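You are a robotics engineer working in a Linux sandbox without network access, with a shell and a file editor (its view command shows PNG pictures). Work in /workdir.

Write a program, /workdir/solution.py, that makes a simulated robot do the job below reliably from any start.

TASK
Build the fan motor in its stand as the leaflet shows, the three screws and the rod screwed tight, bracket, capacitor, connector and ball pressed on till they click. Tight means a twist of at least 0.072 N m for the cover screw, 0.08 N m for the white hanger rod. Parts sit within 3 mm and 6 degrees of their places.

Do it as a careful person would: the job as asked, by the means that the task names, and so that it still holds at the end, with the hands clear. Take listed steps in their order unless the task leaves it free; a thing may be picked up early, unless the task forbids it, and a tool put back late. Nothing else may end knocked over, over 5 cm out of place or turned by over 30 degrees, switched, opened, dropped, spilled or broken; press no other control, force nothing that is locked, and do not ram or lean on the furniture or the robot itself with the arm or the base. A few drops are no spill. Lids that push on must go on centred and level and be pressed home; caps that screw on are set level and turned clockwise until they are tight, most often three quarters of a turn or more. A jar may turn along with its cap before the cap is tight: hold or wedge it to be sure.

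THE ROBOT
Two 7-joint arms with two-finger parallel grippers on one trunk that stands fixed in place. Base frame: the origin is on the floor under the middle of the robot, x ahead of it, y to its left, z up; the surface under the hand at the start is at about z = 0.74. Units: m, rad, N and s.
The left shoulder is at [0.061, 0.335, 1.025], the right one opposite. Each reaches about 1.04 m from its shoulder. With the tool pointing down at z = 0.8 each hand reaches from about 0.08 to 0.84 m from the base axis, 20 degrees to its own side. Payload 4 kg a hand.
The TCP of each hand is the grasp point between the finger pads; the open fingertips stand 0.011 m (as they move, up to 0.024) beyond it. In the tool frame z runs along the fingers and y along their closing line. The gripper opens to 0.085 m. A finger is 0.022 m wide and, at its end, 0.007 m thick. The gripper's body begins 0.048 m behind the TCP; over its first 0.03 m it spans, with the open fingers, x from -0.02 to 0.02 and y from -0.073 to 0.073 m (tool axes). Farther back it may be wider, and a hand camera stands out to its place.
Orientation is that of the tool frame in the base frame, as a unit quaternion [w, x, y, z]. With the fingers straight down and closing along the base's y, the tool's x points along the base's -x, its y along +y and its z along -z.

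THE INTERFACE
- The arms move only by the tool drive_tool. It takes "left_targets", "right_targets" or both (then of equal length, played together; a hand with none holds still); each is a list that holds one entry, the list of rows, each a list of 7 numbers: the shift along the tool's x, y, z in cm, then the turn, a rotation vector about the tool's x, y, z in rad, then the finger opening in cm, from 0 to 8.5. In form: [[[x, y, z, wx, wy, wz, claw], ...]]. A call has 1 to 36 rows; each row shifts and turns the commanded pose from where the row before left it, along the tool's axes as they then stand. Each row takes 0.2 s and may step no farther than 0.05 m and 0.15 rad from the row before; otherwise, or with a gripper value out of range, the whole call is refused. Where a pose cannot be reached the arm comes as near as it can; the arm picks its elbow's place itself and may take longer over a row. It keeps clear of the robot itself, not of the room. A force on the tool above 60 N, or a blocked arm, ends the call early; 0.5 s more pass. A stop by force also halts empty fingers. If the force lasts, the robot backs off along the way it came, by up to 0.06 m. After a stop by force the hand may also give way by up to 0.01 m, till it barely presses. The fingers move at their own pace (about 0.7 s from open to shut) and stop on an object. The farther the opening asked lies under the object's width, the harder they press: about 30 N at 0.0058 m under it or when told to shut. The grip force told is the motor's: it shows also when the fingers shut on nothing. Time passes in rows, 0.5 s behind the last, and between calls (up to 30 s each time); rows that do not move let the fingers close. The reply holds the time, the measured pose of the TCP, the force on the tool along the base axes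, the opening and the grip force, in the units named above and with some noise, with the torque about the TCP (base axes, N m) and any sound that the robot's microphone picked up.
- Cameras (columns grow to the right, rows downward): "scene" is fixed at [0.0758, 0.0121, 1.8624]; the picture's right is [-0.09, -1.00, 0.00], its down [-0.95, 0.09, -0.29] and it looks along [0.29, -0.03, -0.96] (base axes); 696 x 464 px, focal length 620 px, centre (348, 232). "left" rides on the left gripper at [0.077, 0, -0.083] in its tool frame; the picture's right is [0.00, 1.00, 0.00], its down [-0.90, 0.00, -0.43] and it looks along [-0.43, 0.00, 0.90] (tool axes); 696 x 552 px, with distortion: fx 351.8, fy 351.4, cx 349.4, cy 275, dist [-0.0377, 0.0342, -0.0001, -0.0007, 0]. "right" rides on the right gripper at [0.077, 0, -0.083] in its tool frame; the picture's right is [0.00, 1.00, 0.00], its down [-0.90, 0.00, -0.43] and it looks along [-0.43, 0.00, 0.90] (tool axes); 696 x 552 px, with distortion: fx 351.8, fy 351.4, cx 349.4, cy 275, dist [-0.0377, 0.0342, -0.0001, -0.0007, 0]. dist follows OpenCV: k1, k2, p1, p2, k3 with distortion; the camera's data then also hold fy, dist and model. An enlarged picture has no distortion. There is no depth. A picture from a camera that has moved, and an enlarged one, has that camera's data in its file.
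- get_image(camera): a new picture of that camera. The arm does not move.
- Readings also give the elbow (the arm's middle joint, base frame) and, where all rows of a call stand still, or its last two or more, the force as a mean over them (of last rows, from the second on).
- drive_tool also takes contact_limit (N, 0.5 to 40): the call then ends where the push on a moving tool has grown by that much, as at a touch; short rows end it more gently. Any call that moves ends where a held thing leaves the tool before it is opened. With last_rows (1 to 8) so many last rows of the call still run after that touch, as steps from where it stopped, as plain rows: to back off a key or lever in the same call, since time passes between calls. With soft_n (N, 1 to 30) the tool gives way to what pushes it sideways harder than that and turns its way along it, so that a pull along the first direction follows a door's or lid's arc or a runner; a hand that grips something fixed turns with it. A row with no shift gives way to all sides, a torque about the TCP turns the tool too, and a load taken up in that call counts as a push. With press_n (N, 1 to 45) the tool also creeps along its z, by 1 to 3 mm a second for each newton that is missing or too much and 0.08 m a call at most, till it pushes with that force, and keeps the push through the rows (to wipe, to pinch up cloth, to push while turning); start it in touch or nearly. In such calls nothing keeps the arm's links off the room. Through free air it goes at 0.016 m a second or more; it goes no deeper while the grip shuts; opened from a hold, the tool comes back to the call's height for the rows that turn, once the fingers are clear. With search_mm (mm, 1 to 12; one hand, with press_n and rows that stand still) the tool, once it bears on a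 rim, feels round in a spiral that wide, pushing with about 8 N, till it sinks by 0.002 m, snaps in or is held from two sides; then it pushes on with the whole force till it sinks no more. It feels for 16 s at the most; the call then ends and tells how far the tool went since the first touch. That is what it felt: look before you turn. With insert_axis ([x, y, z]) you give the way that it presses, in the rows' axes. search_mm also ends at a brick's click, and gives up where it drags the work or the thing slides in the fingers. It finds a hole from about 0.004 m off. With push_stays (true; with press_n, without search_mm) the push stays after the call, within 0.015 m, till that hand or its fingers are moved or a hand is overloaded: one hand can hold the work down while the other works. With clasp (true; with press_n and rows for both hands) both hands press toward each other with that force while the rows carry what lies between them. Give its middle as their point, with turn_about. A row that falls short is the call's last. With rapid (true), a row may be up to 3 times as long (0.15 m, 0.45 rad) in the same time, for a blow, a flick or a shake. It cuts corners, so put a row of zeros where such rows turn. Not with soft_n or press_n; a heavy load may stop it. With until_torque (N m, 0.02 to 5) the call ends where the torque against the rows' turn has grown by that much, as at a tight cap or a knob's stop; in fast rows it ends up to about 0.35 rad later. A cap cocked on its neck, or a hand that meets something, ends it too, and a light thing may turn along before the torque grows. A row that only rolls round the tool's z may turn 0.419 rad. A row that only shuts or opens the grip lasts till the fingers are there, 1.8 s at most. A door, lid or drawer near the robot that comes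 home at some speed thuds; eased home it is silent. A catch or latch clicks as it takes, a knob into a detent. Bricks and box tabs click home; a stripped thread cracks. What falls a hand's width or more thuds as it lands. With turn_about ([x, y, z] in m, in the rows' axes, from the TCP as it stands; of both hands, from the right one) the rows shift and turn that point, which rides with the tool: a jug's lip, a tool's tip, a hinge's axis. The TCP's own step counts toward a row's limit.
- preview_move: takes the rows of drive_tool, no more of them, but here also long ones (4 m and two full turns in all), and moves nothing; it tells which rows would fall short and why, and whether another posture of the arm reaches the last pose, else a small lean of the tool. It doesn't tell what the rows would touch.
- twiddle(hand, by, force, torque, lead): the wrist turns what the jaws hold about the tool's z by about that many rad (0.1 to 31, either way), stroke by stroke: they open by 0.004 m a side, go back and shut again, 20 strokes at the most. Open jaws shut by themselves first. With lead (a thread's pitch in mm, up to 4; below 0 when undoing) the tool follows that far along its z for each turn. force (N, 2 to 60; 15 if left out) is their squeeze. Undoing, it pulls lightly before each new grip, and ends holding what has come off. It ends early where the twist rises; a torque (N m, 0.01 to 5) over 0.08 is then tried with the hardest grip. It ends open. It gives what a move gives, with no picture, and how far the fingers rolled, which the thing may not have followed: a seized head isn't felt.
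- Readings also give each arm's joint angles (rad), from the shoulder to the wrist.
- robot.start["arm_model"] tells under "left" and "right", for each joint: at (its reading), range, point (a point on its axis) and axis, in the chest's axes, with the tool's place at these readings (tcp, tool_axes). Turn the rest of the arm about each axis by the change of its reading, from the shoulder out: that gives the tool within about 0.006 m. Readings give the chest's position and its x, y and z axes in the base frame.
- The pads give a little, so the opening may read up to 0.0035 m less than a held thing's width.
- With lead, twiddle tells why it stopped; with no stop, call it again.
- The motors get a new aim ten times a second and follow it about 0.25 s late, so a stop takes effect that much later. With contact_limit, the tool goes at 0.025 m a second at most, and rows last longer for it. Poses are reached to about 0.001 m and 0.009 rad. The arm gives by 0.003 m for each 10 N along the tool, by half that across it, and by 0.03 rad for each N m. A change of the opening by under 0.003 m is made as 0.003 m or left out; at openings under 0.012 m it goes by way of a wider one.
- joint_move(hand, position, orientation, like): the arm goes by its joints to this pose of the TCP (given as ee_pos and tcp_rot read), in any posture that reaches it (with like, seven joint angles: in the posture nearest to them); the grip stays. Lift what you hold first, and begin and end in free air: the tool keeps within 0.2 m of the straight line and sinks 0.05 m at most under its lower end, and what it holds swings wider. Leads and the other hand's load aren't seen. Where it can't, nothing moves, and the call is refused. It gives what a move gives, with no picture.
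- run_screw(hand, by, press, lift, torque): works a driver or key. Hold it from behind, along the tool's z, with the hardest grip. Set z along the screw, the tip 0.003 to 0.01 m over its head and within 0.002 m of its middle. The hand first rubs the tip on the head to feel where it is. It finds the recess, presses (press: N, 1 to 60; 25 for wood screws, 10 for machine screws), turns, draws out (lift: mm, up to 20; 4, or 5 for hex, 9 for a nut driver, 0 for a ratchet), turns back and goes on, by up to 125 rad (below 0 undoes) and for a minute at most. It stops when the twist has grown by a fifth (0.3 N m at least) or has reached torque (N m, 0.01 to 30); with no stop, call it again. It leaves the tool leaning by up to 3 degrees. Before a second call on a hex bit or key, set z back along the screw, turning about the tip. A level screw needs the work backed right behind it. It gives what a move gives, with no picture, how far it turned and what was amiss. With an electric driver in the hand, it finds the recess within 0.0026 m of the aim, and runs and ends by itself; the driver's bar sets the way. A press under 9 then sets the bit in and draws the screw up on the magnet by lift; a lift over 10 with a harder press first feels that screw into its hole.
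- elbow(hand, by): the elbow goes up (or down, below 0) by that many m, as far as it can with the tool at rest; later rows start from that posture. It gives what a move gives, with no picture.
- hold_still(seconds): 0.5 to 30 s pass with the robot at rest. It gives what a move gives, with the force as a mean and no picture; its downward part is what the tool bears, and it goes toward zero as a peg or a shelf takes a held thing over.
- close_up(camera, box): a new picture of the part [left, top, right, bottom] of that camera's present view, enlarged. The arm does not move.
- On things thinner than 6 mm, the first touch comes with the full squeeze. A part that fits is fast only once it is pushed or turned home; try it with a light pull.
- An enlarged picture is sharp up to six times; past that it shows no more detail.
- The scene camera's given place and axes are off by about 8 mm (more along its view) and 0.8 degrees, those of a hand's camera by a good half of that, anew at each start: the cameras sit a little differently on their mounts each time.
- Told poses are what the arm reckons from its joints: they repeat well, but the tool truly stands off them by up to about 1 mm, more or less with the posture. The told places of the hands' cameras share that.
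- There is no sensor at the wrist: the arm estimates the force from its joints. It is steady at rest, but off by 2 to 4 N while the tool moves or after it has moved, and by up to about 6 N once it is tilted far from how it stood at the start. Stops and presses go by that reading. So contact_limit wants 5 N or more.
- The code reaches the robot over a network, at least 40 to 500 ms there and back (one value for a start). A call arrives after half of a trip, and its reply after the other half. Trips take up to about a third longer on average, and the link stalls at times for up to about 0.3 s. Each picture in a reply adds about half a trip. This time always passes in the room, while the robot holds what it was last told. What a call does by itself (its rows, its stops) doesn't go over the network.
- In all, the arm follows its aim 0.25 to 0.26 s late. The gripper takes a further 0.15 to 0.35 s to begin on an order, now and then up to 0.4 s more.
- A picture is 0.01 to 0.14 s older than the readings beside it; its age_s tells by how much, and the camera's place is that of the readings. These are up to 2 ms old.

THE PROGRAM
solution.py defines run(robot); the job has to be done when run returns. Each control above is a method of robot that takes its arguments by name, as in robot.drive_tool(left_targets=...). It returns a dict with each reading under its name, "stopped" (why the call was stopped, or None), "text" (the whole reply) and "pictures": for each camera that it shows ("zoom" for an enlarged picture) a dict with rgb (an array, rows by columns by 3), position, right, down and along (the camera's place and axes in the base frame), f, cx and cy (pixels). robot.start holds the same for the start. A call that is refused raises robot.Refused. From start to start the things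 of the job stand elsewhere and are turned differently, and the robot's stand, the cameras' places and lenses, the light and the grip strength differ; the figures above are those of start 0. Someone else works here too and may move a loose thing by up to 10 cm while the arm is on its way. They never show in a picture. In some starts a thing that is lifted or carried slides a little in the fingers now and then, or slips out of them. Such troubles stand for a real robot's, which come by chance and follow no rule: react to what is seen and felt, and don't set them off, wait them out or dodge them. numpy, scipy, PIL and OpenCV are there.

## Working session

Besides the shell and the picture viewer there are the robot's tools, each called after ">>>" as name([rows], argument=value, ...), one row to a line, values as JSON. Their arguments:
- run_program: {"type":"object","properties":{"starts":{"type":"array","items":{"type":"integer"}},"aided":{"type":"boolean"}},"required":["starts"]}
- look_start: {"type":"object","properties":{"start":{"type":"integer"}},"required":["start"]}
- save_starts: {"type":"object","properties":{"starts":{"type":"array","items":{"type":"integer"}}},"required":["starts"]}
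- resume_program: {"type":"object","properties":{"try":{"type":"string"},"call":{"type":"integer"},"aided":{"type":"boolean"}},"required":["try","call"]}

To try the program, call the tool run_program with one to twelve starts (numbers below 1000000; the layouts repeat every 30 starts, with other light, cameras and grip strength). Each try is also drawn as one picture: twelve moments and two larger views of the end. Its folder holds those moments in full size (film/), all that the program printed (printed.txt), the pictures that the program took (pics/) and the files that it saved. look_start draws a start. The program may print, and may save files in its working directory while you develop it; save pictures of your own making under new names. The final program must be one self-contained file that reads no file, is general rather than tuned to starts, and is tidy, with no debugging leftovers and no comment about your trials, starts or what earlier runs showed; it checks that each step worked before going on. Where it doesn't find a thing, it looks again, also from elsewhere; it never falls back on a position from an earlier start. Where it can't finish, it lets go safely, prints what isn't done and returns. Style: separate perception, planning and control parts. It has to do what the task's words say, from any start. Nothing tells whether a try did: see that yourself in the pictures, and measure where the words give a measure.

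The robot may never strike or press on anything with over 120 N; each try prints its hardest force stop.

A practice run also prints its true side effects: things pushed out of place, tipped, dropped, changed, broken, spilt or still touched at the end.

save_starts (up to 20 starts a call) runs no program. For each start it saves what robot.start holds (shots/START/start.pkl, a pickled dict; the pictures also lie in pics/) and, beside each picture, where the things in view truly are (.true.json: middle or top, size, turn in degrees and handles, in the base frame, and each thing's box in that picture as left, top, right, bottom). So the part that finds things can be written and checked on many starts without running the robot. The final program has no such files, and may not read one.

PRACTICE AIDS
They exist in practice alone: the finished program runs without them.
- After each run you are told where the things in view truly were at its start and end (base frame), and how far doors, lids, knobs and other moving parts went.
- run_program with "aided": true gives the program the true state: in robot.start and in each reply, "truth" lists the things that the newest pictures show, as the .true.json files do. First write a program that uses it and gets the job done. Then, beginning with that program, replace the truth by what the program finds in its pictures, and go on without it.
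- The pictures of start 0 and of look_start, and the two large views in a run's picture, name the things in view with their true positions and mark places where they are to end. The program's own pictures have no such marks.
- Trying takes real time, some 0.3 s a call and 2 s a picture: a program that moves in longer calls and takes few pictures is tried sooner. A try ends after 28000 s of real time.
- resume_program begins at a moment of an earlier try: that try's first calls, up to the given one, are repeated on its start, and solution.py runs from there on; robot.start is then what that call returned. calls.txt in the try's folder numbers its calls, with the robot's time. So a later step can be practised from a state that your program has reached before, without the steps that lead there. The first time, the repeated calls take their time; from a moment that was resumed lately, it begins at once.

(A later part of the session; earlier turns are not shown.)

```bash
cd /workdir; cat src/d_perception.py
```

```text
# ======================================================================================
# Perception
# ======================================================================================

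# Spans of log(red / green), log(blue / green) and log brightness against the picture's median.
COLOURS = {
    'light': ((-0.4, 0.4), (-0.4, 0.4), (0.05, 9)),
    'pale': ((-0.13, 0.08), (-0.14, 0.2), (-0.15, 9)),
    'black': ((-0.13, 0.09), (-0.1, 0.22), (-9, -0.25)),
    'blue': ((-9, -0.1), (0.3, 9), (-9, 9)),
    'brass': ((0.0, 0.38), (-9, -0.48), (-9, 9)),
    'lime': ((-0.13, 0.1), (-0.6, 0.15), (-0.5, 9)),
    'copper': ((0.33, 9), (-9, 0), (-9, 9)),
    'brown': ((0.12, 0.45), (-0.4, 0), (-9, -0.12)),
    'green': ((-0.4, -0.13), (-0.2, 0.1), (-0.7, 0.7)),
}
COLOUR_BLUR = 0.03, 0.05, 0.1
LEAST_QUALITY = 0.2

# How far a thing may be expected to be off, along and about x, y and z.
LOOSE = (5 * MM, 5 * MM, 5 * MM, 0.3, 0.3, 0.3)
LEVEL = (5 * MM, 5 * MM, 0.05 * MM, 0.001, 0.001, 0.3)


class View:
    """An enlarged picture with the place of its camera."""

    def __init__(self, picture, camera_error=Pose(), white=np.ones(3), hands=()):
        axes = np.array([picture['right'], picture['down'], picture['along']]).T
        self.told = Pose(picture['position'], orthonormal(axes))
        self.camera = self.told @ camera_error
        self.focal, self.centre = picture['f'], np.array([picture['cx'], picture['cy']]) - 0.5
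        self.rgb = cv2.GaussianBlur(picture['rgb'].astype(np.float32), (0, 0), 0.9)
        self.size = np.array(self.rgb.shape[1::-1])
        self.white, self.hands, self.maps = white, hands, {}
        self.explain([])

    def project(self, points):
        seen = self.camera.inv() @ points
        return seen[..., :2] / np.maximum(seen[..., 2:], 0.01) * self.focal + self.centre

    def inside(self, pixels):
        return np.all((pixels > 2) & (pixels < self.size - 3), axis=-1)

    def pixel_size(self, point):
        return (self.camera.inv() @ point)[2] / self.focal

    def ground(self, pixels, height):
        rays = np.c_[(pixels - self.centre) / self.focal, np.ones(len(pixels))] @ self.camera.R.T
        return self.camera.p + rays * (height - self.camera.p[2]) / np.minimum(rays[:, 2:], -0.3)

    def colour(self, name):
        """How much each pixel is of that colour, from 0 to 1. Steel is what is greyer than its surroundings."""
        if name not in self.maps:
            red, green, blue = cv2.split(np.log((self.rgb + 8) / np.float32(self.white)))
            if name == 'steel':
                chroma = np.hypot(red - green, blue - green)
                around = cv2.medianBlur(np.uint8(np.minimum(chroma, 1) * 255), 71) / np.float32(255)
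                self.maps[name] = np.clip(0.5 + (0.65 * around - chroma) / 0.06, 0, 1)
            else:
                values = red - green, blue - green, green - np.median(green)
                self.maps[name] = np.prod([np.clip(0.5 + np.minimum(value - low, high - value) / (2 * blur), 0, 1)
                                           for value, (low, high), blur in zip(values, COLOURS[name], COLOUR_BLUR)], 0)
        return self.maps[name]

    def explain(self, things):
        """Takes note of things in the view: they hide edges, and their colours are not those of other things."""
        self.blinds = [thing for thing in [*things, *self.hands] if self.inside(self.project(thing.skin)).any()]
        self.unexplained = np.ones(self.rgb.shape[:2], np.float32)
        for thing in self.blinds:
            if thing.shape is not STRIP and thing not in self.hands:
                pixels, radius = self.project(thing.skin), int(3.5 * MM / self.pixel_size(thing.middle))
                for pixel in pixels[self.inside(pixels)].astype(int).tolist():
                    cv2.circle(self.unexplained, pixel, radius, 0, -1)

    def grain(self, blur):
        """The direction of the edges near each pixel, as the cosine and sine of twice its angle."""
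        blur = round(max(blur, 0.8), 1)
        if blur not in self.maps:
            light = np.log(self.rgb + 30)
            dx, dy = cv2.Sobel(light, -1, 1, 0, scale=1 / 8), cv2.Sobel(light, -1, 0, 1, scale=1 / 8)
            xx, yy, xy = (cv2.GaussianBlur(product.sum(2), (0, 0), blur) for product in (dx * dx, dy * dy, dx * dy))
            self.maps[blur] = np.dstack([xx - yy, 2 * xy]) / (xx + yy + 0.025 ** 2)[..., None]
        return self.maps[blur]

    def project_shifted(self, points, shifts):
        seen = np.float32(self.camera.inv() @ points) + np.float32(shifts @ self.camera.R)[:, None]
        return seen[..., :2] * (np.float32(self.focal) / np.maximum(seen[..., 2:], 0.01)) + np.float32(self.centre)

    def paint_score(self, shape, pose, shifts=np.zeros((1, 3))):
        """How well the colours agree with a thing at each of the shifts, from 0 to 1."""
        scores = []
        for name, shows, points in shape.paints:
            pixels = self.project_shifted(pose @ points, shifts)
            share = sample(self.colour(name) * self.unexplained, pixels)
            scores.append(((share if shows else 1 - share) * self.inside(pixels)).mean(1))
        return np.prod(scores, axis=0) ** (2 / max(len(scores), 2))

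    def edge_score(self, shape, pose, shifts=np.zeros((1, 3)), slack=0.0):
        """The share of a thing's edges that the picture bears out, at each of the shifts."""
        points, directions = self.outline(shape, pose)
        if len(points) < 8:
            return np.zeros(len(shifts))
        du, dv = unit(self.project(points + directions * 0.1 * MM) - self.project(points)).T
        pixels = self.project_shifted(points, shifts)
        grain = sample(self.grain(slack / self.pixel_size(pose.p)), pixels)
        agreement = grain[..., 0] * (dv * dv - du * du) - grain[..., 1] * 2 * du * dv
        return (np.maximum(agreement, 0) ** 2 * self.inside(pixels)).mean(1)

    def outline(self, shape, pose):
        """Points and directions of the edges that this view can show of a thing."""
        edges = shape.outline(pose.inv() @ self.camera.p)
        points, directions = pose @ edges[:, :3], edges[:, 3:] @ pose.R.T
        clear = np.ones(len(points), bool)
        for blind in self.blinds:
            clear &= ~blind.hides(points, self.camera.p)
        return points[clear], directions[clear]

    def edge_offsets(self, points, directions, reach):
        """How far from each point, across its edge, the picture shows an edge."""
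        across = unit(np.cross(directions, points - self.camera.p))
        pixel = self.pixel_size(points.mean(0))
        reach = max(reach / pixel, 2)
        steps = np.arange(-int(reach) - 2, int(reach) + 3)
        pixels = self.project(points[:, None] + across[:, None] * steps[:, None] * pixel)
        profile = sample(self.rgb, pixels)
        slope = np.linalg.norm(profile[:, 2:] - profile[:, :-2], axis=2) / (profile.mean((1, 2))[:, None] + 30)
        before, here, after = slope[:, :-2], slope[:, 1:-1], slope[:, 2:]
        merit = ((here >= before) & (here > after)) * here * np.exp(-(steps[2:-2] / reach) ** 2)
        best = np.arange(len(points)), merit.argmax(1)
        fine = 0.5 * (before[best] - after[best]) / np.minimum(before[best] - 2 * here[best] + after[best], -1e-6)
        weight = np.clip(merit[best] / 0.1 - 0.3, 0, 1) * self.inside(pixels).all(1)
        return (steps[2:-2][best[1]] + np.clip(fine, -1, 1)) * pixel, across, weight


def sample(image, pixels):
    flat = np.float32(pixels).reshape(-1, 2)
    rows = np.resize(flat, (len(flat) // 1024 + 1, 1024, 2))
    values = cv2.remap(image, rows, None, cv2.INTER_LINEAR, borderMode=cv2.BORDER_REPLICATE)
    return values.reshape(-1, *image.shape[2:])[:len(flat)].reshape(pixels.shape[:-1] + image.shape[2:])


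def fit(shape, pose, views, reach=2 * MM, leeway=LOOSE, axes=np.eye(3)):
    """Moves a thing till its edges lie on those in the views. The leeway says how far it may be
    expected to shift along and to turn about the axes."""
    start, stiffness = pose, (0.3 * MM / np.array(leeway)) ** 2
    for reach in np.geomspace(reach, 0.3 * MM, 7):
        middle = pose @ shape.middle
        rows, offsets, weights = [np.zeros((0, 6))], [[]], [[]]
        for view in views:
            points, directions = view.outline(shape, pose)
            if len(points):
                offset, across, weight = view.edge_offsets(points, directions, reach)
                rows.append(np.c_[across @ axes, np.cross(points - middle, across) @ axes])
                offsets.append(offset)
                weights.append(weight)
        rows, offsets, weights = np.vstack(rows), np.concatenate(offsets), np.concatenate(weights)
        back = np.r_[(start @ shape.middle - middle) @ axes, turn_vector(start.R @ pose.R.T) @ axes]
        step = np.zeros(6)
        for _ in range(4):
            trust = weights / (1 + ((offsets - rows @ step) / (reach / 3)) ** 2)
            step = np.linalg.solve(rows.T @ (rows * trust[:, None]) + np.diag(stiffness),
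                                   rows.T @ (trust * offsets) + stiffness * back)
        pose = pose.turned(turn(axes @ step[3:]), middle).shifted(axes @ step[:3])
    return pose


def quality(shape, pose, views):
    return np.mean([view.edge_score(shape, pose)[0] * (0.1 + 0.9 * view.paint_score(shape, pose)[0] ** 0.5) for view in views])


def grid(low, high, step):
    x, y = np.meshgrid(*(np.arange(low[k], high[k] + step / 2, step) for k in (0, 1)), indexing='ij')
    return np.c_[x.ravel(), y.ravel(), np.zeros(x.size)]


def sightings(view, shape, floor, most, near=None):
    """The likeliest places of a shape that rests at the floor's height: first by colour, then by edges."""
    corners = view.ground(view.size * np.array([[0, 0], [0, 1], [1, 0], [1, 1]]), floor)
    coarse, fine = np.clip(shape.size / 5, 2 * MM, 6 * MM), max(0.7 * MM, shape.size / 50)
    low, high = (corners.min(0), corners.max(0)) if near is None else (near[0] - near[1], near[0] + near[1])
    places = grid(low, high, coarse) + Z * floor
    places = places[view.inside(view.project(places))]
    nudges = grid(-coarse * np.ones(2), coarse * np.ones(2), fine)
    found = []
    for lie in shape.lies if len(places) else ():
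        period = 2 * np.pi / shape.turns if shape.turns else 2 * np.pi * (0.1 < lie.tilt < 3)
        count = int(period * shape.size / (2 * coarse)) + 1
        yaws = np.arange(count) * period / count
        scores = np.array([view.paint_score(shape, upright((0, 0, 0), yaw) @ lie, places) for yaw in yaws])
        for _ in range(most):
            best = scores.max(0).argmax()
            place, fitness = places[best], scores[:, best].copy()
            if fitness.max() < 0.25:
                break
            scores[:, np.linalg.norm(places - place, axis=1) < max(0.8 * shape.size, 3 * coarse)] = 0
            steps = int(coarse / fine) + 1 if period else 1
            trials = []
            for yaw in yaws[fitness >= 0.7 * fitness.max()]:
                for offset in ((np.arange(steps) + 0.5) / steps - 0.5) * period / count:
                    pose = upright(place, yaw + offset) @ lie
                    score = view.edge_score(shape, pose, nudges, fine / 2) + 0.3 * view.paint_score(shape, pose, nudges)
                    trials.append((score.max(), pose.shifted(nudges[score.argmax()])))
            found.append(max(trials, key=lambda trial: trial[0])[1])
    return found


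def fitted(shape, start, views, reach, leeway=LOOSE, axes=np.eye(3)):
    pose = fit(shape, start, views, reach, leeway, axes)
    return Thing(shape, pose, quality(shape, pose, views))


def settle(shape, pose, views, bench):
    """Fits a loose thing: level on a board or on the bare bench, or leaning if that explains the views better."""
    pivot, footing = pose @ shape.paints[0][2].mean(0), Thing(shape, pose).footing
    sight = (pivot - views[0].camera.p) / (pivot - views[0].camera.p)[2]
    flatten = swing(footing.axis, Z)
    level, footing = pose.turned(flatten, pivot), footing.turned(flatten, pivot)
    around = (pose @ shape.middle) * [1, 1, 0] + ring_points(shape.size + 3 * MM, bench, 2 * MM)
    bare = float(sample(views[0].colour('green'), views[0].project(around)).mean())
    floors = [bench + BOARD_HEIGHT] * (bare < 0.9) + [bench] * (bare > 0.2)
    best = finest(fitted(shape, level.shifted(sight * (floor - footing.p[2])), views, 2 * MM, LEVEL) for floor in floors)
    if shape.leans and 0.03 < best.quality < (0.8 if bare > 0.1 else 0.45):
        starts = [pose] + [level.turned(turn(heading(k * np.pi / 4) * shape.leans), pivot) for k in range(8)]
        tilted = finest(fitted(shape, start, views, 2 * MM) for start in starts)
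        if tilted.quality > best.quality + 0.07:
            return tilted
    return best


def finest(things):
    return max(things, key=lambda thing: thing.quality, default=None)


def spot(shape, guess, views):
    """The pose of a thing that is known to within a few millimetres."""
    shifts = np.array(list(itertools.product(np.arange(-4, 4.1, 0.8) * MM, repeat=3)))
    scores = sum(view.edge_score(shape, guess, shifts, 0.4 * MM) for view in views)
    return fit(shape, guess.shifted(shifts[scores.argmax()]), views, MM, (3 * MM,) * 3 + (0.05,) * 3)


def recognise(views, shapes, bench, known):
    """The things of these shapes that the views show, beside the known ones. Large things come first, so
    that no part of one is taken for a small thing."""
    found = []
    for shape in sorted(set(shapes), key=lambda shape: -shape.size):
        count, others, candidates = shapes.count(shape), [*known, *found], []
        for view in views:
            view.explain(others)
            for pose in sightings(view, shape, bench + BOARD_HEIGHT, count + 2):
                if possible(Thing(shape, pose), others):
                    candidates.append(settle(shape, pose, [view], bench))
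        for thing in sorted(candidates, key=lambda thing: -thing.quality):
            if count and thing.quality > LEAST_QUALITY and possible(thing, [*known, *found]):
                found.append(thing)
                count -= 1
    return found


def possible(thing, others):
    """Whether a thing can be where it seems to be. A screw only stands in its strip."""
    if thing.shape is SCREW and thing.pose.tilt < 0.5:
        if not any(other.shape is STRIP and other.distance(thing.pose.p) < 5 * MM for other in others):
            return False
    return not any(clash(thing, other) for other in others)


def clash(a, b):
    """Whether two things would take up the same room."""
    if a.shape is b.shape:
        return np.linalg.norm(a.middle - b.middle) < 0.8 * a.shape.size
    if {a.shape, b.shape} == {SCREW, STRIP} or np.linalg.norm(a.middle - b.middle) > a.shape.size + b.shape.size:
        return False
    small, large = sorted((a, b), key=lambda thing: thing.shape.size)
    above = small.middle + Z * np.arange(0, 0.06, 3 * MM)[:, None]
    return large.distance(above).min() < 0 or (large.distance(small.skin) < -MM).mean() > 0.15


def right_way_up(thing, view):
    """The capacitor's larger line of print is the one nearer to its top."""
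    if thing.shape is not CAPACITOR or thing.pose.tilt < 0.8:
        return thing
    face = spots(np.arange(-13, 13, 0.25), [8], np.linspace(3, 23, 100))
    ink = sample(view.rgb[..., 1], view.project(thing.pose @ face)).reshape(-1, 100).std(0)
    rows = np.flatnonzero(ink > 0.5 * ink.max())
    if np.diff(rows, append=0).argmax() < len(rows) / 2:
        return thing
    return Thing(CAPACITOR, thing.pose.turned(turn(thing.pose.R[:, 1] * np.pi), thing.middle), thing.quality)


class Ground:
    """The top of the bench and of the boards near a thing: what does not show green is taken for a board."""

    def __init__(self, view, point, bench):
        self.bench, self.low = bench, point[:2] - 50 * MM
        cells = grid(self.low, self.low + 100 * MM, MM) + Z * (bench + BOARD_HEIGHT)
        bare = sample(view.colour('green'), view.project(cells)).reshape(101, 101) > 0.5
        self.gap = np.pad(ndimage.distance_transform_edt(ndimage.median_filter(bare, 3)), 1) * MM

    def distance(self, points):
        gap = self.gap[tuple(np.clip(np.round((points[:, :2] - self.low) / MM).astype(int) + 1, 0, 102).T)]
        above = points[:, 2] - self.bench - BOARD_HEIGHT
        return np.minimum(np.where(gap > 0, np.hypot(gap, np.maximum(above, 0)), above), above + BOARD_HEIGHT)


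def find_stand(view, bench, near=None):
    """The lower cover, as a camera sees it that may sit some millimetres off its told place."""
    starts = [pose.shifted(unit(view.camera.p - pose.p) * depth * MM)
              for pose in sightings(view, LOWER_COVER, bench, 2, near) for depth in (-10, -5, 0, 5, 10)]
    stand = finest(fitted(LOWER_COVER, start, [view], 2.5 * MM) for start in starts)
    if stand is None or stand.quality < 0.4:
        return None
    return stand.pose @ upright((0, 0, 0), wrap(stand.pose.yaw, EAR_ANGLES[1]) - stand.pose.yaw)


def calibrate(views, stands, rim=None):
    """How a camera sits off its told place, from where the lower cover seems to be in its views; and where
    that cover is. The height of the rim, if known, settles what the views leave open."""
    marks = np.array([heading(angle) * EAR_RADIUS for angle in EAR_ANGLES])
    seen = [(view.camera.inv() @ stand) @ marks for view, stand in zip(views, stands)]

    def unpack(x):
        return Pose(x[:3], turn(x[3:6])), upright([x[6], x[7], rim or x[8]], x[9])

    def misses(x):
        error, cover = unpack(x)
        return np.concatenate([((view.told @ error) @ points - cover @ marks).ravel()
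                               for view, points in zip(views, seen)] + [x[:6] * 0.01])

    result = least_squares(misses, np.r_[np.zeros(6), stands[0].p, stands[0].yaw], x_scale=MM)
    return *unpack(result.x), np.abs(result.fun).max()


def white_of(view, stand):
    """The colour that white has in a camera's pictures, from the lower cover's rim."""
    rim = np.median(sample(view.rgb, view.project(stand @ band(0, 65.5))), 0)
    return rim / rim[1]
```

```bash
cd /workdir; cat src/e_planning.py
```

```text
# ======================================================================================
# Planning
# ======================================================================================

class Failure(Exception):
    """A step did not work out."""


WRIST_TO_TCP, ARM_REACH, ARM_FOLDED = 0.3095, 0.712, 0.27


class Linkage:
    """Kinematics of one arm."""

    def __init__(self, model, chest, side):
        self.chest, self.side, self.limits = chest, side, np.array(model['range'])
        self.at, self.points, self.axes = np.array(model['at']), np.array(model['point']), unit(np.array(model['axis']))
        self.shoulder = chest @ np.r_[self.points[0, :2], self.points[1, 2]]
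        self.tool = Pose(model['tcp'], orthonormal(np.array(model['tool_axes']).T))

    def forward(self, joints):
        p, R, points, axes = self.chest.p, self.chest.R, [], []
        for point, axis, angle in zip(self.points, self.axes, joints - self.at):
            points.append(p + R @ point)
            axes.append(R @ axis)
            R = R @ turn(axis * angle)
            p = points[-1] - R @ point
        return Pose(p, R) @ self.tool, np.array(points), np.array(axes)

    def wrist(self, tool):
        """The way from the shoulder to the wrist."""
        return tool.p - tool.axis * WRIST_TO_TCP - self.shoulder

    def azimuth(self, point):
        return bearing_of(point - self.shoulder)

    def roll(self, tool):
        """How far the hand's camera is turned from the side away from the shoulder."""
        return wrap(lean_and_bearing(tool)[1] - bearing_of(self.wrist(tool)))

    def spans(self, tool):
        return ARM_FOLDED < np.linalg.norm(self.wrist(tool)) < ARM_REACH

    def posture(self, goal):
        """Joint angles that reach the goal with the elbow up, or None."""
        if not self.spans(goal):
            return None
        joints = np.array([-self.side * bearing_of(self.wrist(goal)), 0.5, 0, 1.6, 0, 1.1, -self.side * self.roll(goal)])
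        for _ in range(20):
            pose, points, axes = self.forward(joints)
            error = np.r_[goal.p - pose.p, turn_vector(goal.R @ pose.R.T)]
            if np.linalg.norm(error) < 3 * MM:
                return joints if np.all(np.abs(joints) < self.limits[:, 1] - 0.1) else None
            jacobian = np.vstack([np.cross(axes, pose.p - points).T, axes.T]) * [1, 1, 0, 1, 1, 1, 1]
            step = np.linalg.solve(jacobian.T @ jacobian + 1e-4 * np.eye(7), jacobian.T @ error)
            joints += step * min(1, 0.5 / np.abs(step).max())
        return None

    def reaches(self, *goals):
        return all(map(self.spans, goals)) and all(self.posture(goal) is not None for goal in goals)

    def drawn_in(self, tool):
        """The pose, brought towards the shoulder as far as the arm needs."""
        wrist = self.wrist(tool)
        excess = np.hypot(*wrist[:2]) - np.sqrt(max((ARM_REACH - 5 * MM) ** 2 - wrist[2] ** 2, 0))
        return tool.shifted(-heading(bearing_of(wrist)) * max(excess, 0))

    def line(self, start, goal, step, turn_step=0.14):
        """Poses on the straight way to the goal, rolling the way that the wrist has room for."""
        (lean, bearing), (new_lean, new_bearing) = lean_and_bearing(start), lean_and_bearing(goal)
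        roll = wrap(new_bearing - bearing)
        if abs(roll) > 0.3:
            roll = bearing_of(self.wrist(goal)) + self.roll(goal) - bearing_of(self.wrist(start)) - self.roll(start)
        shift, tip = goal.p - start.p, new_lean - lean
        count = int(max(np.linalg.norm(shift) / step, (abs(roll) + np.linalg.norm(tip)) / turn_step)) + 1
        weights = np.ones(count) if count < 3 else np.r_[0.4, np.ones(count), 0.4]
        return [Pose(start.p + t * shift, turn(lean + t * tip) @ pointing_down(Z, bearing + t * roll).R)
                for t in np.cumsum(weights) / weights.sum()]


class Scene:
    """What is known to be where."""

    def __init__(self):
        self.motor = None       # the lower cover's pose
        self.loose, self.fixtures, self.built = [], [], {}

    @property
    def bench(self):
        return self.motor.p[2] - RIM_HEIGHT if self.motor else BENCH_TOP

    @property
    def things(self):
        return [*self.loose, *self.fixtures, *self.built.values()]

    def near(self, point, radius, but=None):
        return [thing for thing in self.things
                if thing is not but and np.linalg.norm(thing.middle - point) < radius + thing.shape.size]

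    def free_spots(self, shape, near, but=None):
        """Places on the boards with room round them, the best first."""
        spots_ = [self.motor.p * [1, 1, 0] + [x, y * side, self.bench + BOARD_HEIGHT] for side in (-1, 1)
                  for x in np.arange(-0.11, 0.11, 0.015) for y in np.arange(0.17, 0.42, 0.015)]
        others = [thing for thing in self.things if thing is not but]
        gaps = np.min([thing.distance(np.array(spots_) + Z * 7 * MM) for thing in others], axis=0) - shape.size
        merit = np.minimum(gaps, 0.045) - 0.08 * np.linalg.norm(spots_ - near, axis=1)
        return [spots_[k] for k in np.argsort(-merit) if gaps[k] > 0.01]


def room(points, things, enough=0.03):
    """The least distance of the points from the things, as far as it is less than enough."""
    for thing in things:
        offsets = points - thing.middle
        near = points[np.einsum('ij,ij->i', offsets, offsets) < (thing.shape.size + max(enough, 0)) ** 2]
        if len(near):
            enough = min(enough, thing.distance(near).min())
    return enough


def crowding(gap, wanted):
    """The cost of having less room than wanted."""
    return 3 * max(0, 1 - gap / wanted) ** 2


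def cheapest(options, judge):
    """The best of (cost, option) pairs. The judge gives a further cost and a result, or None for no good."""
    least, best = np.inf, None
    for cost, option in sorted(options, key=lambda pair: pair[0]):
        if cost >= least - 0.1:
            break
        verdict = judge(option)
        if verdict and cost + verdict[0] < least:
            least, best = cost + verdict[0], verdict[1]
    return least, best


def route(arm, start, goal, outline, things, floor):
    """Waypoints up, across and down for a hand whose outline, with what it holds, is given in its tool frame."""
    def clear(a, b, margin):
        way = arm.line(a, b, 15 * MM, 0.15)
        points = np.vstack([pose @ outline for pose in way])
        return all(map(arm.spans, way)) and points[:, 2].min() > floor + margin and room(points, things, margin) >= margin

    ends = min(room(pose @ outline, things) for pose in (start, goal))
    for margin in (20 * MM, 8 * MM):
        for height in max(start.p[2], goal.p[2]) + np.array([0, 0.02, 0.04, 0.07, 0.1, 0.14, 0.19, 0.25, 0.32]):
            up, over = (arm.drawn_in(pose.shifted(Z * (height - pose.p[2]))) for pose in (start, goal))
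            near = np.linalg.norm((goal.p - start.p)[:2]) < 15 * MM and np.trace(goal.R.T @ start.R) > 2.97
            slight = min(ends - MM, 2 * MM)
            if clear(up, over, slight if near else margin) and clear(start, up, slight) and clear(over, goal, slight):
                return [pose for pose, last in ((up, start), (over, goal)) if np.linalg.norm(pose.p - last.p) > MM] + [goal]
    raise Failure(f'there is no free way to {goal.p.round(3)}')


def viewpoint(arm, wish, outline, things, point, distance, slant):
    """A tool pose from which the hand's camera sees the point from that distance and slant; if it can be,
    with the camera on the side of the wished bearing."""
    azimuth = arm.azimuth(point)
    others = [thing for thing in things if thing.distance(point[None])[0] > 12 * MM]

    def judge(option):
        bearing, lean, farther = option
        eye = point + (distance + farther) * (heading(bearing) * np.sin(slant) + Z * np.cos(slant))
        tool = pointing_down(Z, bearing)
        tool = leaning(tool.shifted(eye - tool @ CAMERA_ON_TOOL.p), azimuth + np.pi, lean, eye)
        seen = (tool @ CAMERA_ON_TOOL).inv() @ point
        if not arm.spans(tool) or not -0.45 < seen[1] / seen[2] < 0.33 or abs(seen[0] / seen[2]) > 0.5:
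            return None
        if room(tool @ outline, things) < 15 * MM or not arm.reaches(tool):
            return None
        return 2 * any(thing.hides(point[None], eye)[0] for thing in others), tool

    bearings = [wish] + [azimuth + k * 30 * DEG for k in range(-5, 6)]
    options = [(1.5 * abs(wrap(bearing - wish)) + 2 * lean + 12 * farther, (bearing, lean, farther))
               for bearing in bearings for lean in np.arange(0, 41, 8) * DEG for farther in (0, 0.03, 0.07, 0.12)]
    tool = cheapest(options, judge)[1]
    if tool is None:
        raise Failure(f'{point.round(3)} cannot be looked at')
    return tool


# A way to take a thing that rests in one of its lies. Figures are in mm, in the frame of its footing: the
# width between the pads, the heights that the fingertips may have, the point between them and its shifts
# along the pads, and the bearings of the camera's side in degrees.
Hold = namedtuple('Hold', 'width tips centre shifts bearings leans', defaults=[(0, 0), (0,), range(0, 360, 15), 30])
Grasp = namedtuple('Grasp', 'hand tool width opening')

ACROSS_X, ACROSS_Y = (90, 270), (0, 180)

# Holds with which an upright part can be put into the motor.
WORKING_HOLDS = {
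    BEARING: [Hold(35, (6, 4.5, 7.5))],
    RING: [Hold(11, (1.5,), 56.5 * heading((k + 90) * DEG)[:2], bearings=(k, k + 180), leans=0) for k in range(0, 360, 20)],
    STATOR: [Hold(14.8, (62, 72), leans=50)],
    SPACER: [Hold(21.5, (3.5, 2, 5.5), leans=40)],
    UPPER_COVER: [Hold(45, (27, 29))],
    SCREW: [Hold(8.8, (13,), leans=0)],
    COLLAR: [Hold(21.5, (8, 11), shifts=(0, -6, 6))],
    BRACKET: [Hold(21.6, (4.5, 7), bearings=[k + j for k in ACROSS_X for j in (0, -15, 15, -30, 30)])],
    CAPACITOR: [Hold(34, (12, 15), bearings=ACROSS_X, shifts=(0, -5, 5))],
    CONNECTOR: [Hold(28, (8.5, 11), bearings=ACROSS_X, shifts=(0, -5, 5))],
    ROD: [Hold(21.8, (72,))],
    BELL: [Hold(32, (58, 61))],
    BALL: [Hold(46.8, (12, 14))],
}

# Holds by the foot of a lying part, which leave its top free for the other hand.
PASSING_HOLDS = {
    SCREW: [Hold(5, (0.7,), (-13, 0), bearings=ACROSS_Y, leans=0)],
    CAPACITOR: [Hold(34, (3, 5, 8), (0, 14), bearings=ACROSS_X, leans=30)],
}

# Holds that only serve to lay a part down where there is more room; upright and lying.
SHIFTING_HOLDS = {
    (SCREW, True): [Hold(8.8, (0.7, 2.5), (x, 0), bearings=ACROSS_Y, leans=10) for x in (0, 8, 15)]
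    + [Hold(20, (0.7,), bearings=ACROSS_X, shifts=(0, -7, 7), leans=10)],
    (CAPACITOR, True): [Hold(34, (3, 8, 11), bearings=ACROSS_X, shifts=(0, -10, 10, -16, 16)),
                        Hold(26, (3, 8, 11), bearings=ACROSS_Y, shifts=(0, -10, 10, -18, 18))],
    (CAPACITOR, False): [Hold(16, (12, 18), bearings=ACROSS_Y, shifts=(0, -10, 10))],
    (CONNECTOR, False): [Hold(16, (8, 12), bearings=ACROSS_Y, shifts=(0, -10, 10))],
    (BRACKET, False): [Hold(39.4, (1.5,), (0, y), bearings=ACROSS_X) for y in (0, -25, 25)],
}


def tool_poses(holds, footing):
    """All tool poses that the holds allow, with their costs and widths."""
    for hold in holds:
        width, leans = hold.width * MM, range(-hold.leans, hold.leans + 1, 10)
        for (rank, tips), shift, bearing, lean in itertools.product(enumerate(hold.tips), hold.shifts, hold.bearings, leans):
            contact = np.r_[hold.centre, tips + 4] * MM + heading(bearing * DEG) * shift * MM
            tool = pointing_down(contact + Z * (finger_length(width) - 4 * MM), bearing * DEG)
            tool = footing @ leaning(tool, bearing * DEG, lean * DEG, contact)
            yield 0.3 * rank + 0.08 * abs(shift) + 0.05 * abs(lean) + 1.2 * angle_between(tool.axis, -Z), tool, width


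def plan_grasp(hands, thing, holds, scene, ground, sequel):
    """The best grasp of a thing. The sequel gives the cost of going on from a grasp, or None."""
    others = scene.near(thing.middle, 0.2, but=thing)

    def judge(grasp):
        hand, tool, width, opening = grasp
        if not hand.arm.spans(tool):
            return None
        wide, shut = gripper(tool, opening).skin, gripper(tool, width + 2 * MM).skin
        sunk = wide + tool.axis * (finger_length(width) - finger_length(opening))
        if ground.distance(sunk).min() < 0.4 * MM or room(shut, [thing], MM) < -0.4 * MM:
            return None
        gap = room(np.vstack([wide, shut]), others, 6 * MM)
        if gap > 0.8 * MM:
            gap = room(np.vstack([wide + Z * lift * MM for lift in (0, 5, 12, 24, 45)]), [thing, *others], gap)
        if gap < 0.8 * MM or not hand.arm.reaches(tool, above(tool, thing)):
            return None
        further = sequel(grasp)
        return None if further is None else (further + crowding(gap, 5 * MM), grasp)

    options = [(cost + 0.25 * abs(hand.arm.roll(tool)) + 0.4 * narrow + hand.reluctance(thing.middle),
                Grasp(hand, tool, width, width + play * MM))
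               for cost, tool, width in tool_poses(holds, thing.footing) for hand in hands
               for narrow, play in enumerate((14, 8, 4.5))]
    return cheapest(options, judge)[1]


def above(tool, thing):
    """The pose from which the fingers go down over a thing, and to which they lift it."""
    return tool.shifted(Z * max(thing.skin[:, 2].max() + 0.035 - tool.p[2], 0.03))


def plan_setting(arm, carried, opening, seat, things, rise, slack, turns, now=None):
    """The best tool pose for putting a part on its seat, given its pose in the tool. The part comes down from
    that rise, and the fingers may be stopped as far above as the slack."""
    def judge(tool):
        if not arm.spans(tool):
            return None
        outline = gripper(tool, opening).skin
        gap = room(np.vstack([outline + Z * lift for lift in np.linspace(slack, rise, 4)]), things, 3 * MM)
        if gap < -0.3 * MM or not arm.reaches(tool, tool.shifted(Z * rise)):
            return None
        return crowding(gap + MM, 4 * MM), tool

    yaws = np.arange(turns or 18) * 2 * np.pi / (turns or 18)
    tools = [seat @ upright((0, 0, 0), yaw) @ carried.inv() for yaw in yaws]
    if now:
        tools = sorted(tools, key=lambda tool: -np.trace(tool.R.T @ now.R))[:1]
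    return cheapest([(0.25 * abs(arm.roll(tool)), tool) for tool in tools], judge)


def plan_meeting(giver, taker, scene, fits):
    """Where one hand shows the top of a part to the other, each leaning to its own side; and the taker's
    pose in the part's frame. The taker closes across the giver's fingers, if the part allows."""
    shape, carried, width = giver.load
    hold, things = WORKING_HOLDS[shape][0], scene.things
    inward = carried.inv().axis * [1, 1, 0]
    taken_width = hold.width * MM
    origin = Z * (hold.tips[0] * MM + finger_length(taken_width))
    bearings = np.array(hold.bearings) * DEG if shape.turns else bearing_of(inward) + np.array([-1, 1]) * np.pi / 2

    def judge(option):
        spot, towards, lean, bearing = option
        top = heading(towards) * np.sin(lean) + Z * np.cos(lean)
        fingers = heading(towards) * np.cos(lean) - Z * np.sin(lean)
        R = np.c_[fingers, np.cross(top, fingers), top] @ turn(-Z * bearing_of(inward))
        part, grip = Pose(spot - R @ shape.middle, R), pointing_down(origin, bearing)
        showing, taking = part @ carried.inv(), part @ grip
        if not (giver.arm.spans(showing) and taker.arm.spans(taking)):
            return None
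        giving, outline = gripper(showing, width + 8 * MM), gripper(taking, taken_width + 10 * MM).skin
        gap = room(np.vstack([giving.skin, outline]), things, 0.04)
        if gap < 0.02 or room(outline, [giving], MM) < 0.5 * MM or outline[:, 2].min() < scene.bench + 0.04:
            return None
        if not (giver.arm.reaches(showing) and taker.arm.reaches(taking, *backed_off(taking))) or not fits(grip):
            return None
        return crowding(gap, 0.04) + 0.25 * (abs(giver.arm.roll(showing)) + abs(taker.arm.roll(taking))), (showing, grip)

    spots_ = [scene.motor.p + [x, y, z] for x in (-0.1, -0.03, 0.04) for y in (-0.3, -0.2, 0.2) for z in (0.04, 0.08, 0.13)]
    options = [(12 * (spot[2] - scene.bench) + 3 * abs(spot[1]) + abs(swerve) + 2 * abs(lean - 45) * DEG,
                (spot, taker.side * np.pi / 2 + swerve, lean * DEG, bearing))
               for spot in spots_ for swerve in (0, -0.4, 0.4) for lean in (45, 35, 55) for bearing in bearings]
    return cheapest(options, judge)[1]


def backed_off(taking):
    """Two poses from which the taker looks at a part that is shown to it; it goes in from the second."""
    return taking @ Pose([-0.05, 0, -0.06]), taking @ Pose([0, 0, -0.035])


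WRIST_ROLL = 2.8


def plan_screw_strokes(hands, screw, motor):
    """The hand that turns a screw, how far beside its TCP it holds the head, and the bearings between which
    it turns. The head is held near the pads' edge, so that they stay clear of the cover's dome."""
    def judge(option):
        hand, offset, middle = option
        roll = hand.arm.roll(screw_tool(screw, offset, middle))
        first, last = middle + min(np.pi / 2, WRIST_ROLL - roll), middle - min(np.pi / 2, WRIST_ROLL + roll)
        if not hand.arm.reaches(*(screw_tool(screw, offset, b).shifted(Z * 0.03) for b in (first, middle, last))):
            return None
        return last - first + np.pi, (hand, offset, first, last)

    outward = bearing_of(screw.p - motor.p)
    return cheapest([(0.5 * rank + np.linalg.norm(screw.p - hand.arm.shoulder), (hand, offset, middle))
                     for rank, hand in enumerate(hands)
                     for offset, middle in ((-7 * MM, outward), (7 * MM, outward + np.pi))], judge)[1]


def screw_tool(screw, offset, bearing, lift=0.0):
    """The tool pose with its fingertips just above the underside of a seated screw's head."""
    return pointing_down(screw.p - heading(bearing) * offset + Z * (15.4 * MM + finger_length(9 * MM) + lift), bearing)


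def plan_rod_turning(hands, rod, bracket, things):
    """The hand that turns the rod with its pose, and the hand that holds the bracket's end with its pose."""
    def judge(option):
        turner, holder, tilt, flip = option
        turning = pointing_down(rod.p + Z * 0.108, turner.arm.azimuth(rod.p))
        contact, towards = np.array([0, holder.side * 28, 6]) * MM, holder.side * np.pi / 2
        holding = bracket @ leaning(pointing_down(contact + Z * 16 * MM, towards + flip), towards, tilt, contact)
        waiting = holding @ Pose(-Z * 0.05)
        gap = room(np.vstack([gripper(pose, 56 * MM).skin for pose in (holding, waiting)]), things, 5 * MM)
        if gap < 2 * MM or not turner.arm.reaches(turning.shifted(Z * 0.04)) or not holder.arm.reaches(holding, waiting):
            return None
        return crowding(gap, 5 * MM), (turner, turning, holder, holding)

    return cheapest([(4 * np.linalg.norm(rod.p - turner.arm.shoulder) + flip / 2 + abs(tilt - 60) * DEG,
                      (turner, holder, tilt * DEG, flip))
                     for turner, holder in (hands, hands[::-1]) for tilt in (60, 50, 70) for flip in (0, np.pi)], judge)[1]


# A step of the leaflet. The part is set on its mate, at that offset (mm); it enters at the height of the
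# mouth, counts as in when it stops within the entry above its seat, and the fingers may stop it that high.
Step = namedtuple('Step', 'name shape mate offset mouth entry finish')


def leaflet_steps():
    screws = [Step(f'screw {k + 1}', SCREW, 'upper cover', (*(EAR_RADIUS / MM * heading(angle))[:2], -4.7), 10.3, 11,
                   'tighten screw') for k, angle in enumerate(EAR_ANGLES)]
    return [
        Step('lower bearing', BEARING, 'lower cover', (0, 0, -23.5), -16, 4.5, None),
        Step('rotor ring', RING, 'lower cover', (0, 0, -7), 0, 9, None),
        Step('stator', STATOR, 'lower bearing', (0, 0, 2.5), 23, 4, None),
        Step('spacer', SPACER, 'stator', (0, 0, 33), 104, 4, None),
        Step('upper bearing', BEARING, 'stator', (0, 0, 43), 104, 4, None),
        Step('upper cover', UPPER_COVER, 'lower cover', (0, 0, 0), 72, 3, None),
        *screws,
        Step('collar', COLLAR, 'stator', (0, 0, 54), 104, 6, None),
        Step('bracket', BRACKET, 'stator', (0, 0, 72), 104, 8, 'snap'),
        Step('capacitor', CAPACITOR, 'bracket', (0, 26, 3), 9, 4.5, 'snap'),
        Step('connector', CONNECTOR, 'bracket', (0, -26, 3), 9, 4.5, 'snap'),
        Step('rod', ROD, 'stator', (0, 0, 87), 104, 13, 'tighten rod'),
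        Step('bell', BELL, 'rod', (0, 0, -23), 118, 22, None),
        Step('ball', BALL, 'rod', (0, 0, 100), 118, 10, 'snap'),
    ]


def seat_of(step, scene):
    """Where a part is to end: under the place where it enters its mate, and square with the motor."""
    mate = scene.built[step.mate]
    x, y, z = np.array(step.offset) * MM
    mouth = mate.pose @ np.array([x, y, step.mouth * MM])
    return upright([*mouth[:2], mate.pose.p[2] + z], mate.pose.yaw if mate.shape.turns else scene.motor.yaw)


def rise_of(step):
    """How far above its seat a part waits before it goes in."""
    return (step.mouth - step.offset[2] + 8) * MM
```

```bash
cd /workdir; cat src/f_control.py
```

```text
# ======================================================================================
# Control: the arms
# ======================================================================================

Load = namedtuple('Load', 'shape pose width')    # a held part, with its pose in the tool frame


class Link:
    """Passes calls on to the robot and keeps its latest readings."""

    def __init__(self, robot):
        self.robot, self.readings, self.snaps = robot, robot.start, 0

    def act(self, control, **arguments):
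        try:
            self.readings = getattr(self.robot, control)(**arguments)
        except self.robot.Refused as refusal:
            raise Failure(f'{control} was refused: {refusal}')
        self.snaps += any('heard' in line and ('snap' in line or 'click' in line)
                          for line in self.readings['text'].splitlines())
        return self.readings


class Hand:
    """One arm with its gripper and camera."""

    def __init__(self, link, name):
        self.link, self.name = link, name
        self.side = 1 if name == 'left' else -1
        start = link.robot.start
        chest = Pose(start['chest position'], orthonormal(np.array(start['chest axes']).T))
        self.arm = Linkage(start['arm_model'][name], chest, self.side)
        self.home = pointing_down([0.30, 0.40 * self.side, 1.08], 0.2 * self.side)
        self.bias = np.zeros(3)     # added to told places, so that both hands agree on the motor
        self.camera_error, self.white = Pose(), np.ones(3)
        self.aim, self.claw, self.load = self.pose, self.opening, None

    def reading(self, what):
        return np.array(self.link.readings[f'{self.name}_{what}'])

    @property
    def pose(self):
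        return Pose(self.reading('ee_pos') + self.bias, Rotation.from_quat(np.roll(self.reading('tcp_rot'), -1)).as_matrix())

    @property
    def opening(self):
        return float(self.reading('opening'))

    @property
    def body(self):
        return gripper(self.pose, self.opening)

    @property
    def carried(self):
        return Thing(self.load.shape, self.pose @ self.load.pose)

    @property
    def outline(self):
        """Points on the gripper and on what it holds, in the tool frame."""
        points = gripper(Pose(), max(self.opening, self.claw)).skin[::2]
        return np.vstack([points, self.load.pose @ self.load.shape.skin[::3]]) if self.load else points

    def holds(self, width):
        return -4 * MM < self.opening - width < 2.5 * MM

    def reluctance(self, point):
        """The cost of sending this hand to a point: it keeps to its own side."""
        return 4 * max(0, -self.side * point[1])

    def play(self, poses, rest=0, **options):
        """Runs through poses and openings row by row. Tells whether the robot ended that early."""
        rows, start = [], self.aim
        for goal in [*poses, *[None] * rest]:
            step = Pose()
            if isinstance(goal, Pose):
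                step, self.aim = self.aim.inv() @ goal, goal
            elif goal is not None:
                self.claw = goal
            rows.append([*(step.p * 100).tolist(), *turn_vector(step.R).tolist(), min(float(self.claw), FULL_OPENING) * 100])
        for first in range(0, len(rows), 36):
            stop = self.link.act('drive_tool', **{f'{self.name}_targets': [rows[first:first + 36]]}, **options)['stopped']
            if stop:
                course = unit(self.aim.p - start.p)
                on_line = self.aim.shifted(course * ((self.pose.p - self.aim.p) @ course))
                self.aim = on_line if "row's line" in stop else self.pose
                return True
        return False

    def move(self, goal, step=40 * MM, rest=0):
        """A straight move through free air, in legs short enough to keep the elbow up."""
        poses = self.arm.line(self.aim, goal, step)
        legs = 1 + len(poses) // 16
        for number, leg in enumerate(np.array_split(poses, legs), 1):
            if self.play(leg, rest if number == legs else 0):
                raise Failure(f'the {self.name} hand was stopped: {self.link.readings["stopped"]}')
            miss = self.aim.inv() @ self.pose
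            if np.linalg.norm(miss.p) > 8 * MM or np.linalg.norm(turn_vector(miss.R)) > 0.1:
                self.aim = self.pose
                raise Failure(f'the {self.name} hand cannot reach {goal.p.round(3)}')
            if len(poses) > 5:
                self.raise_elbow()

    def raise_elbow(self):
        sideways = unit(np.cross(Z, self.arm.wrist(self.pose)))
        if abs((self.reading('elbow') - self.arm.shoulder) @ sideways) > 0.12:
            self.link.act('elbow', hand=self.name, by=0.3)

    def swing_to(self, goal):
        """A move by the joints, high above the bench, into the posture with the elbow up."""
        self.link.act('joint_move', hand=self.name, position=(goal.p - self.bias).tolist(),
                      orientation=np.roll(Rotation.from_matrix(goal.R).as_quat(), 1).tolist(),
                      like=self.arm.posture(goal).tolist())
        self.aim = goal if np.linalg.norm(self.pose.p - goal.p) < 3 * MM else self.pose

    def land(self, goal, point, course=-Z, tolerance=0.25 * MM):
        """Comes to the goal along a course, and again with a corrected aim till a point of the tool is on line.
        Gives the correction, which holds good for the way on."""
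        correction = np.zeros(3)
        for attempt in range(4):
            if attempt:
                self.move(goal.shifted(correction - course * 5 * MM + unit(miss) * 2 * MM))
            self.move(goal.shifted(correction), step=10 * MM)
            miss = self.pose @ point - goal @ point
            miss -= course * (miss @ course)
            if np.linalg.norm(miss) < tolerance or attempt == 3:
                return correction
            correction -= miss

    def feel(self, way, limit=7):
        """Goes that way until the tool touches something. Tells whether it did."""
        return self.play(self.arm.line(self.aim, self.aim.shifted(way), 4 * MM), contact_limit=limit)

    def steady(self):
        """The force and the torque on the tool at rest."""
        self.link.act('hold_still', seconds=0.5)
        return self.reading('force'), self.reading('moment')

    def set_claw(self, opening):
        self.play([opening], rest=1)

    def picture(self, point, radius, others=()):
        """An enlarged picture of what lies within the radius round the point."""
        seen = (self.pose @ CAMERA_ON_TOOL @ self.camera_error).inv() @ point
        lens = self.link.robot.start['pictures'][self.name]
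        size = np.array(lens['rgb'].shape[1::-1])
        ray = seen[:2] / seen[2]
        middle = np.array([lens['cx'], lens['cy']]) + lens['f'] * ray * (1 + lens['dist'][0] * ray @ ray)
        half = size * np.clip(radius * lens['f'] * np.linalg.norm(seen) / seen[2] ** 2 / size[1], 1 / 12, 1 / 2)
        middle = np.clip(middle, half, size - half)
        reply = self.link.robot.close_up(camera=self.name, box=np.r_[middle - half, middle + half].tolist())
        picture = dict(reply['pictures']['zoom'])
        picture['position'] = picture['position'] + self.bias
        return View(picture, self.camera_error, self.white, [self.body, *others])
```

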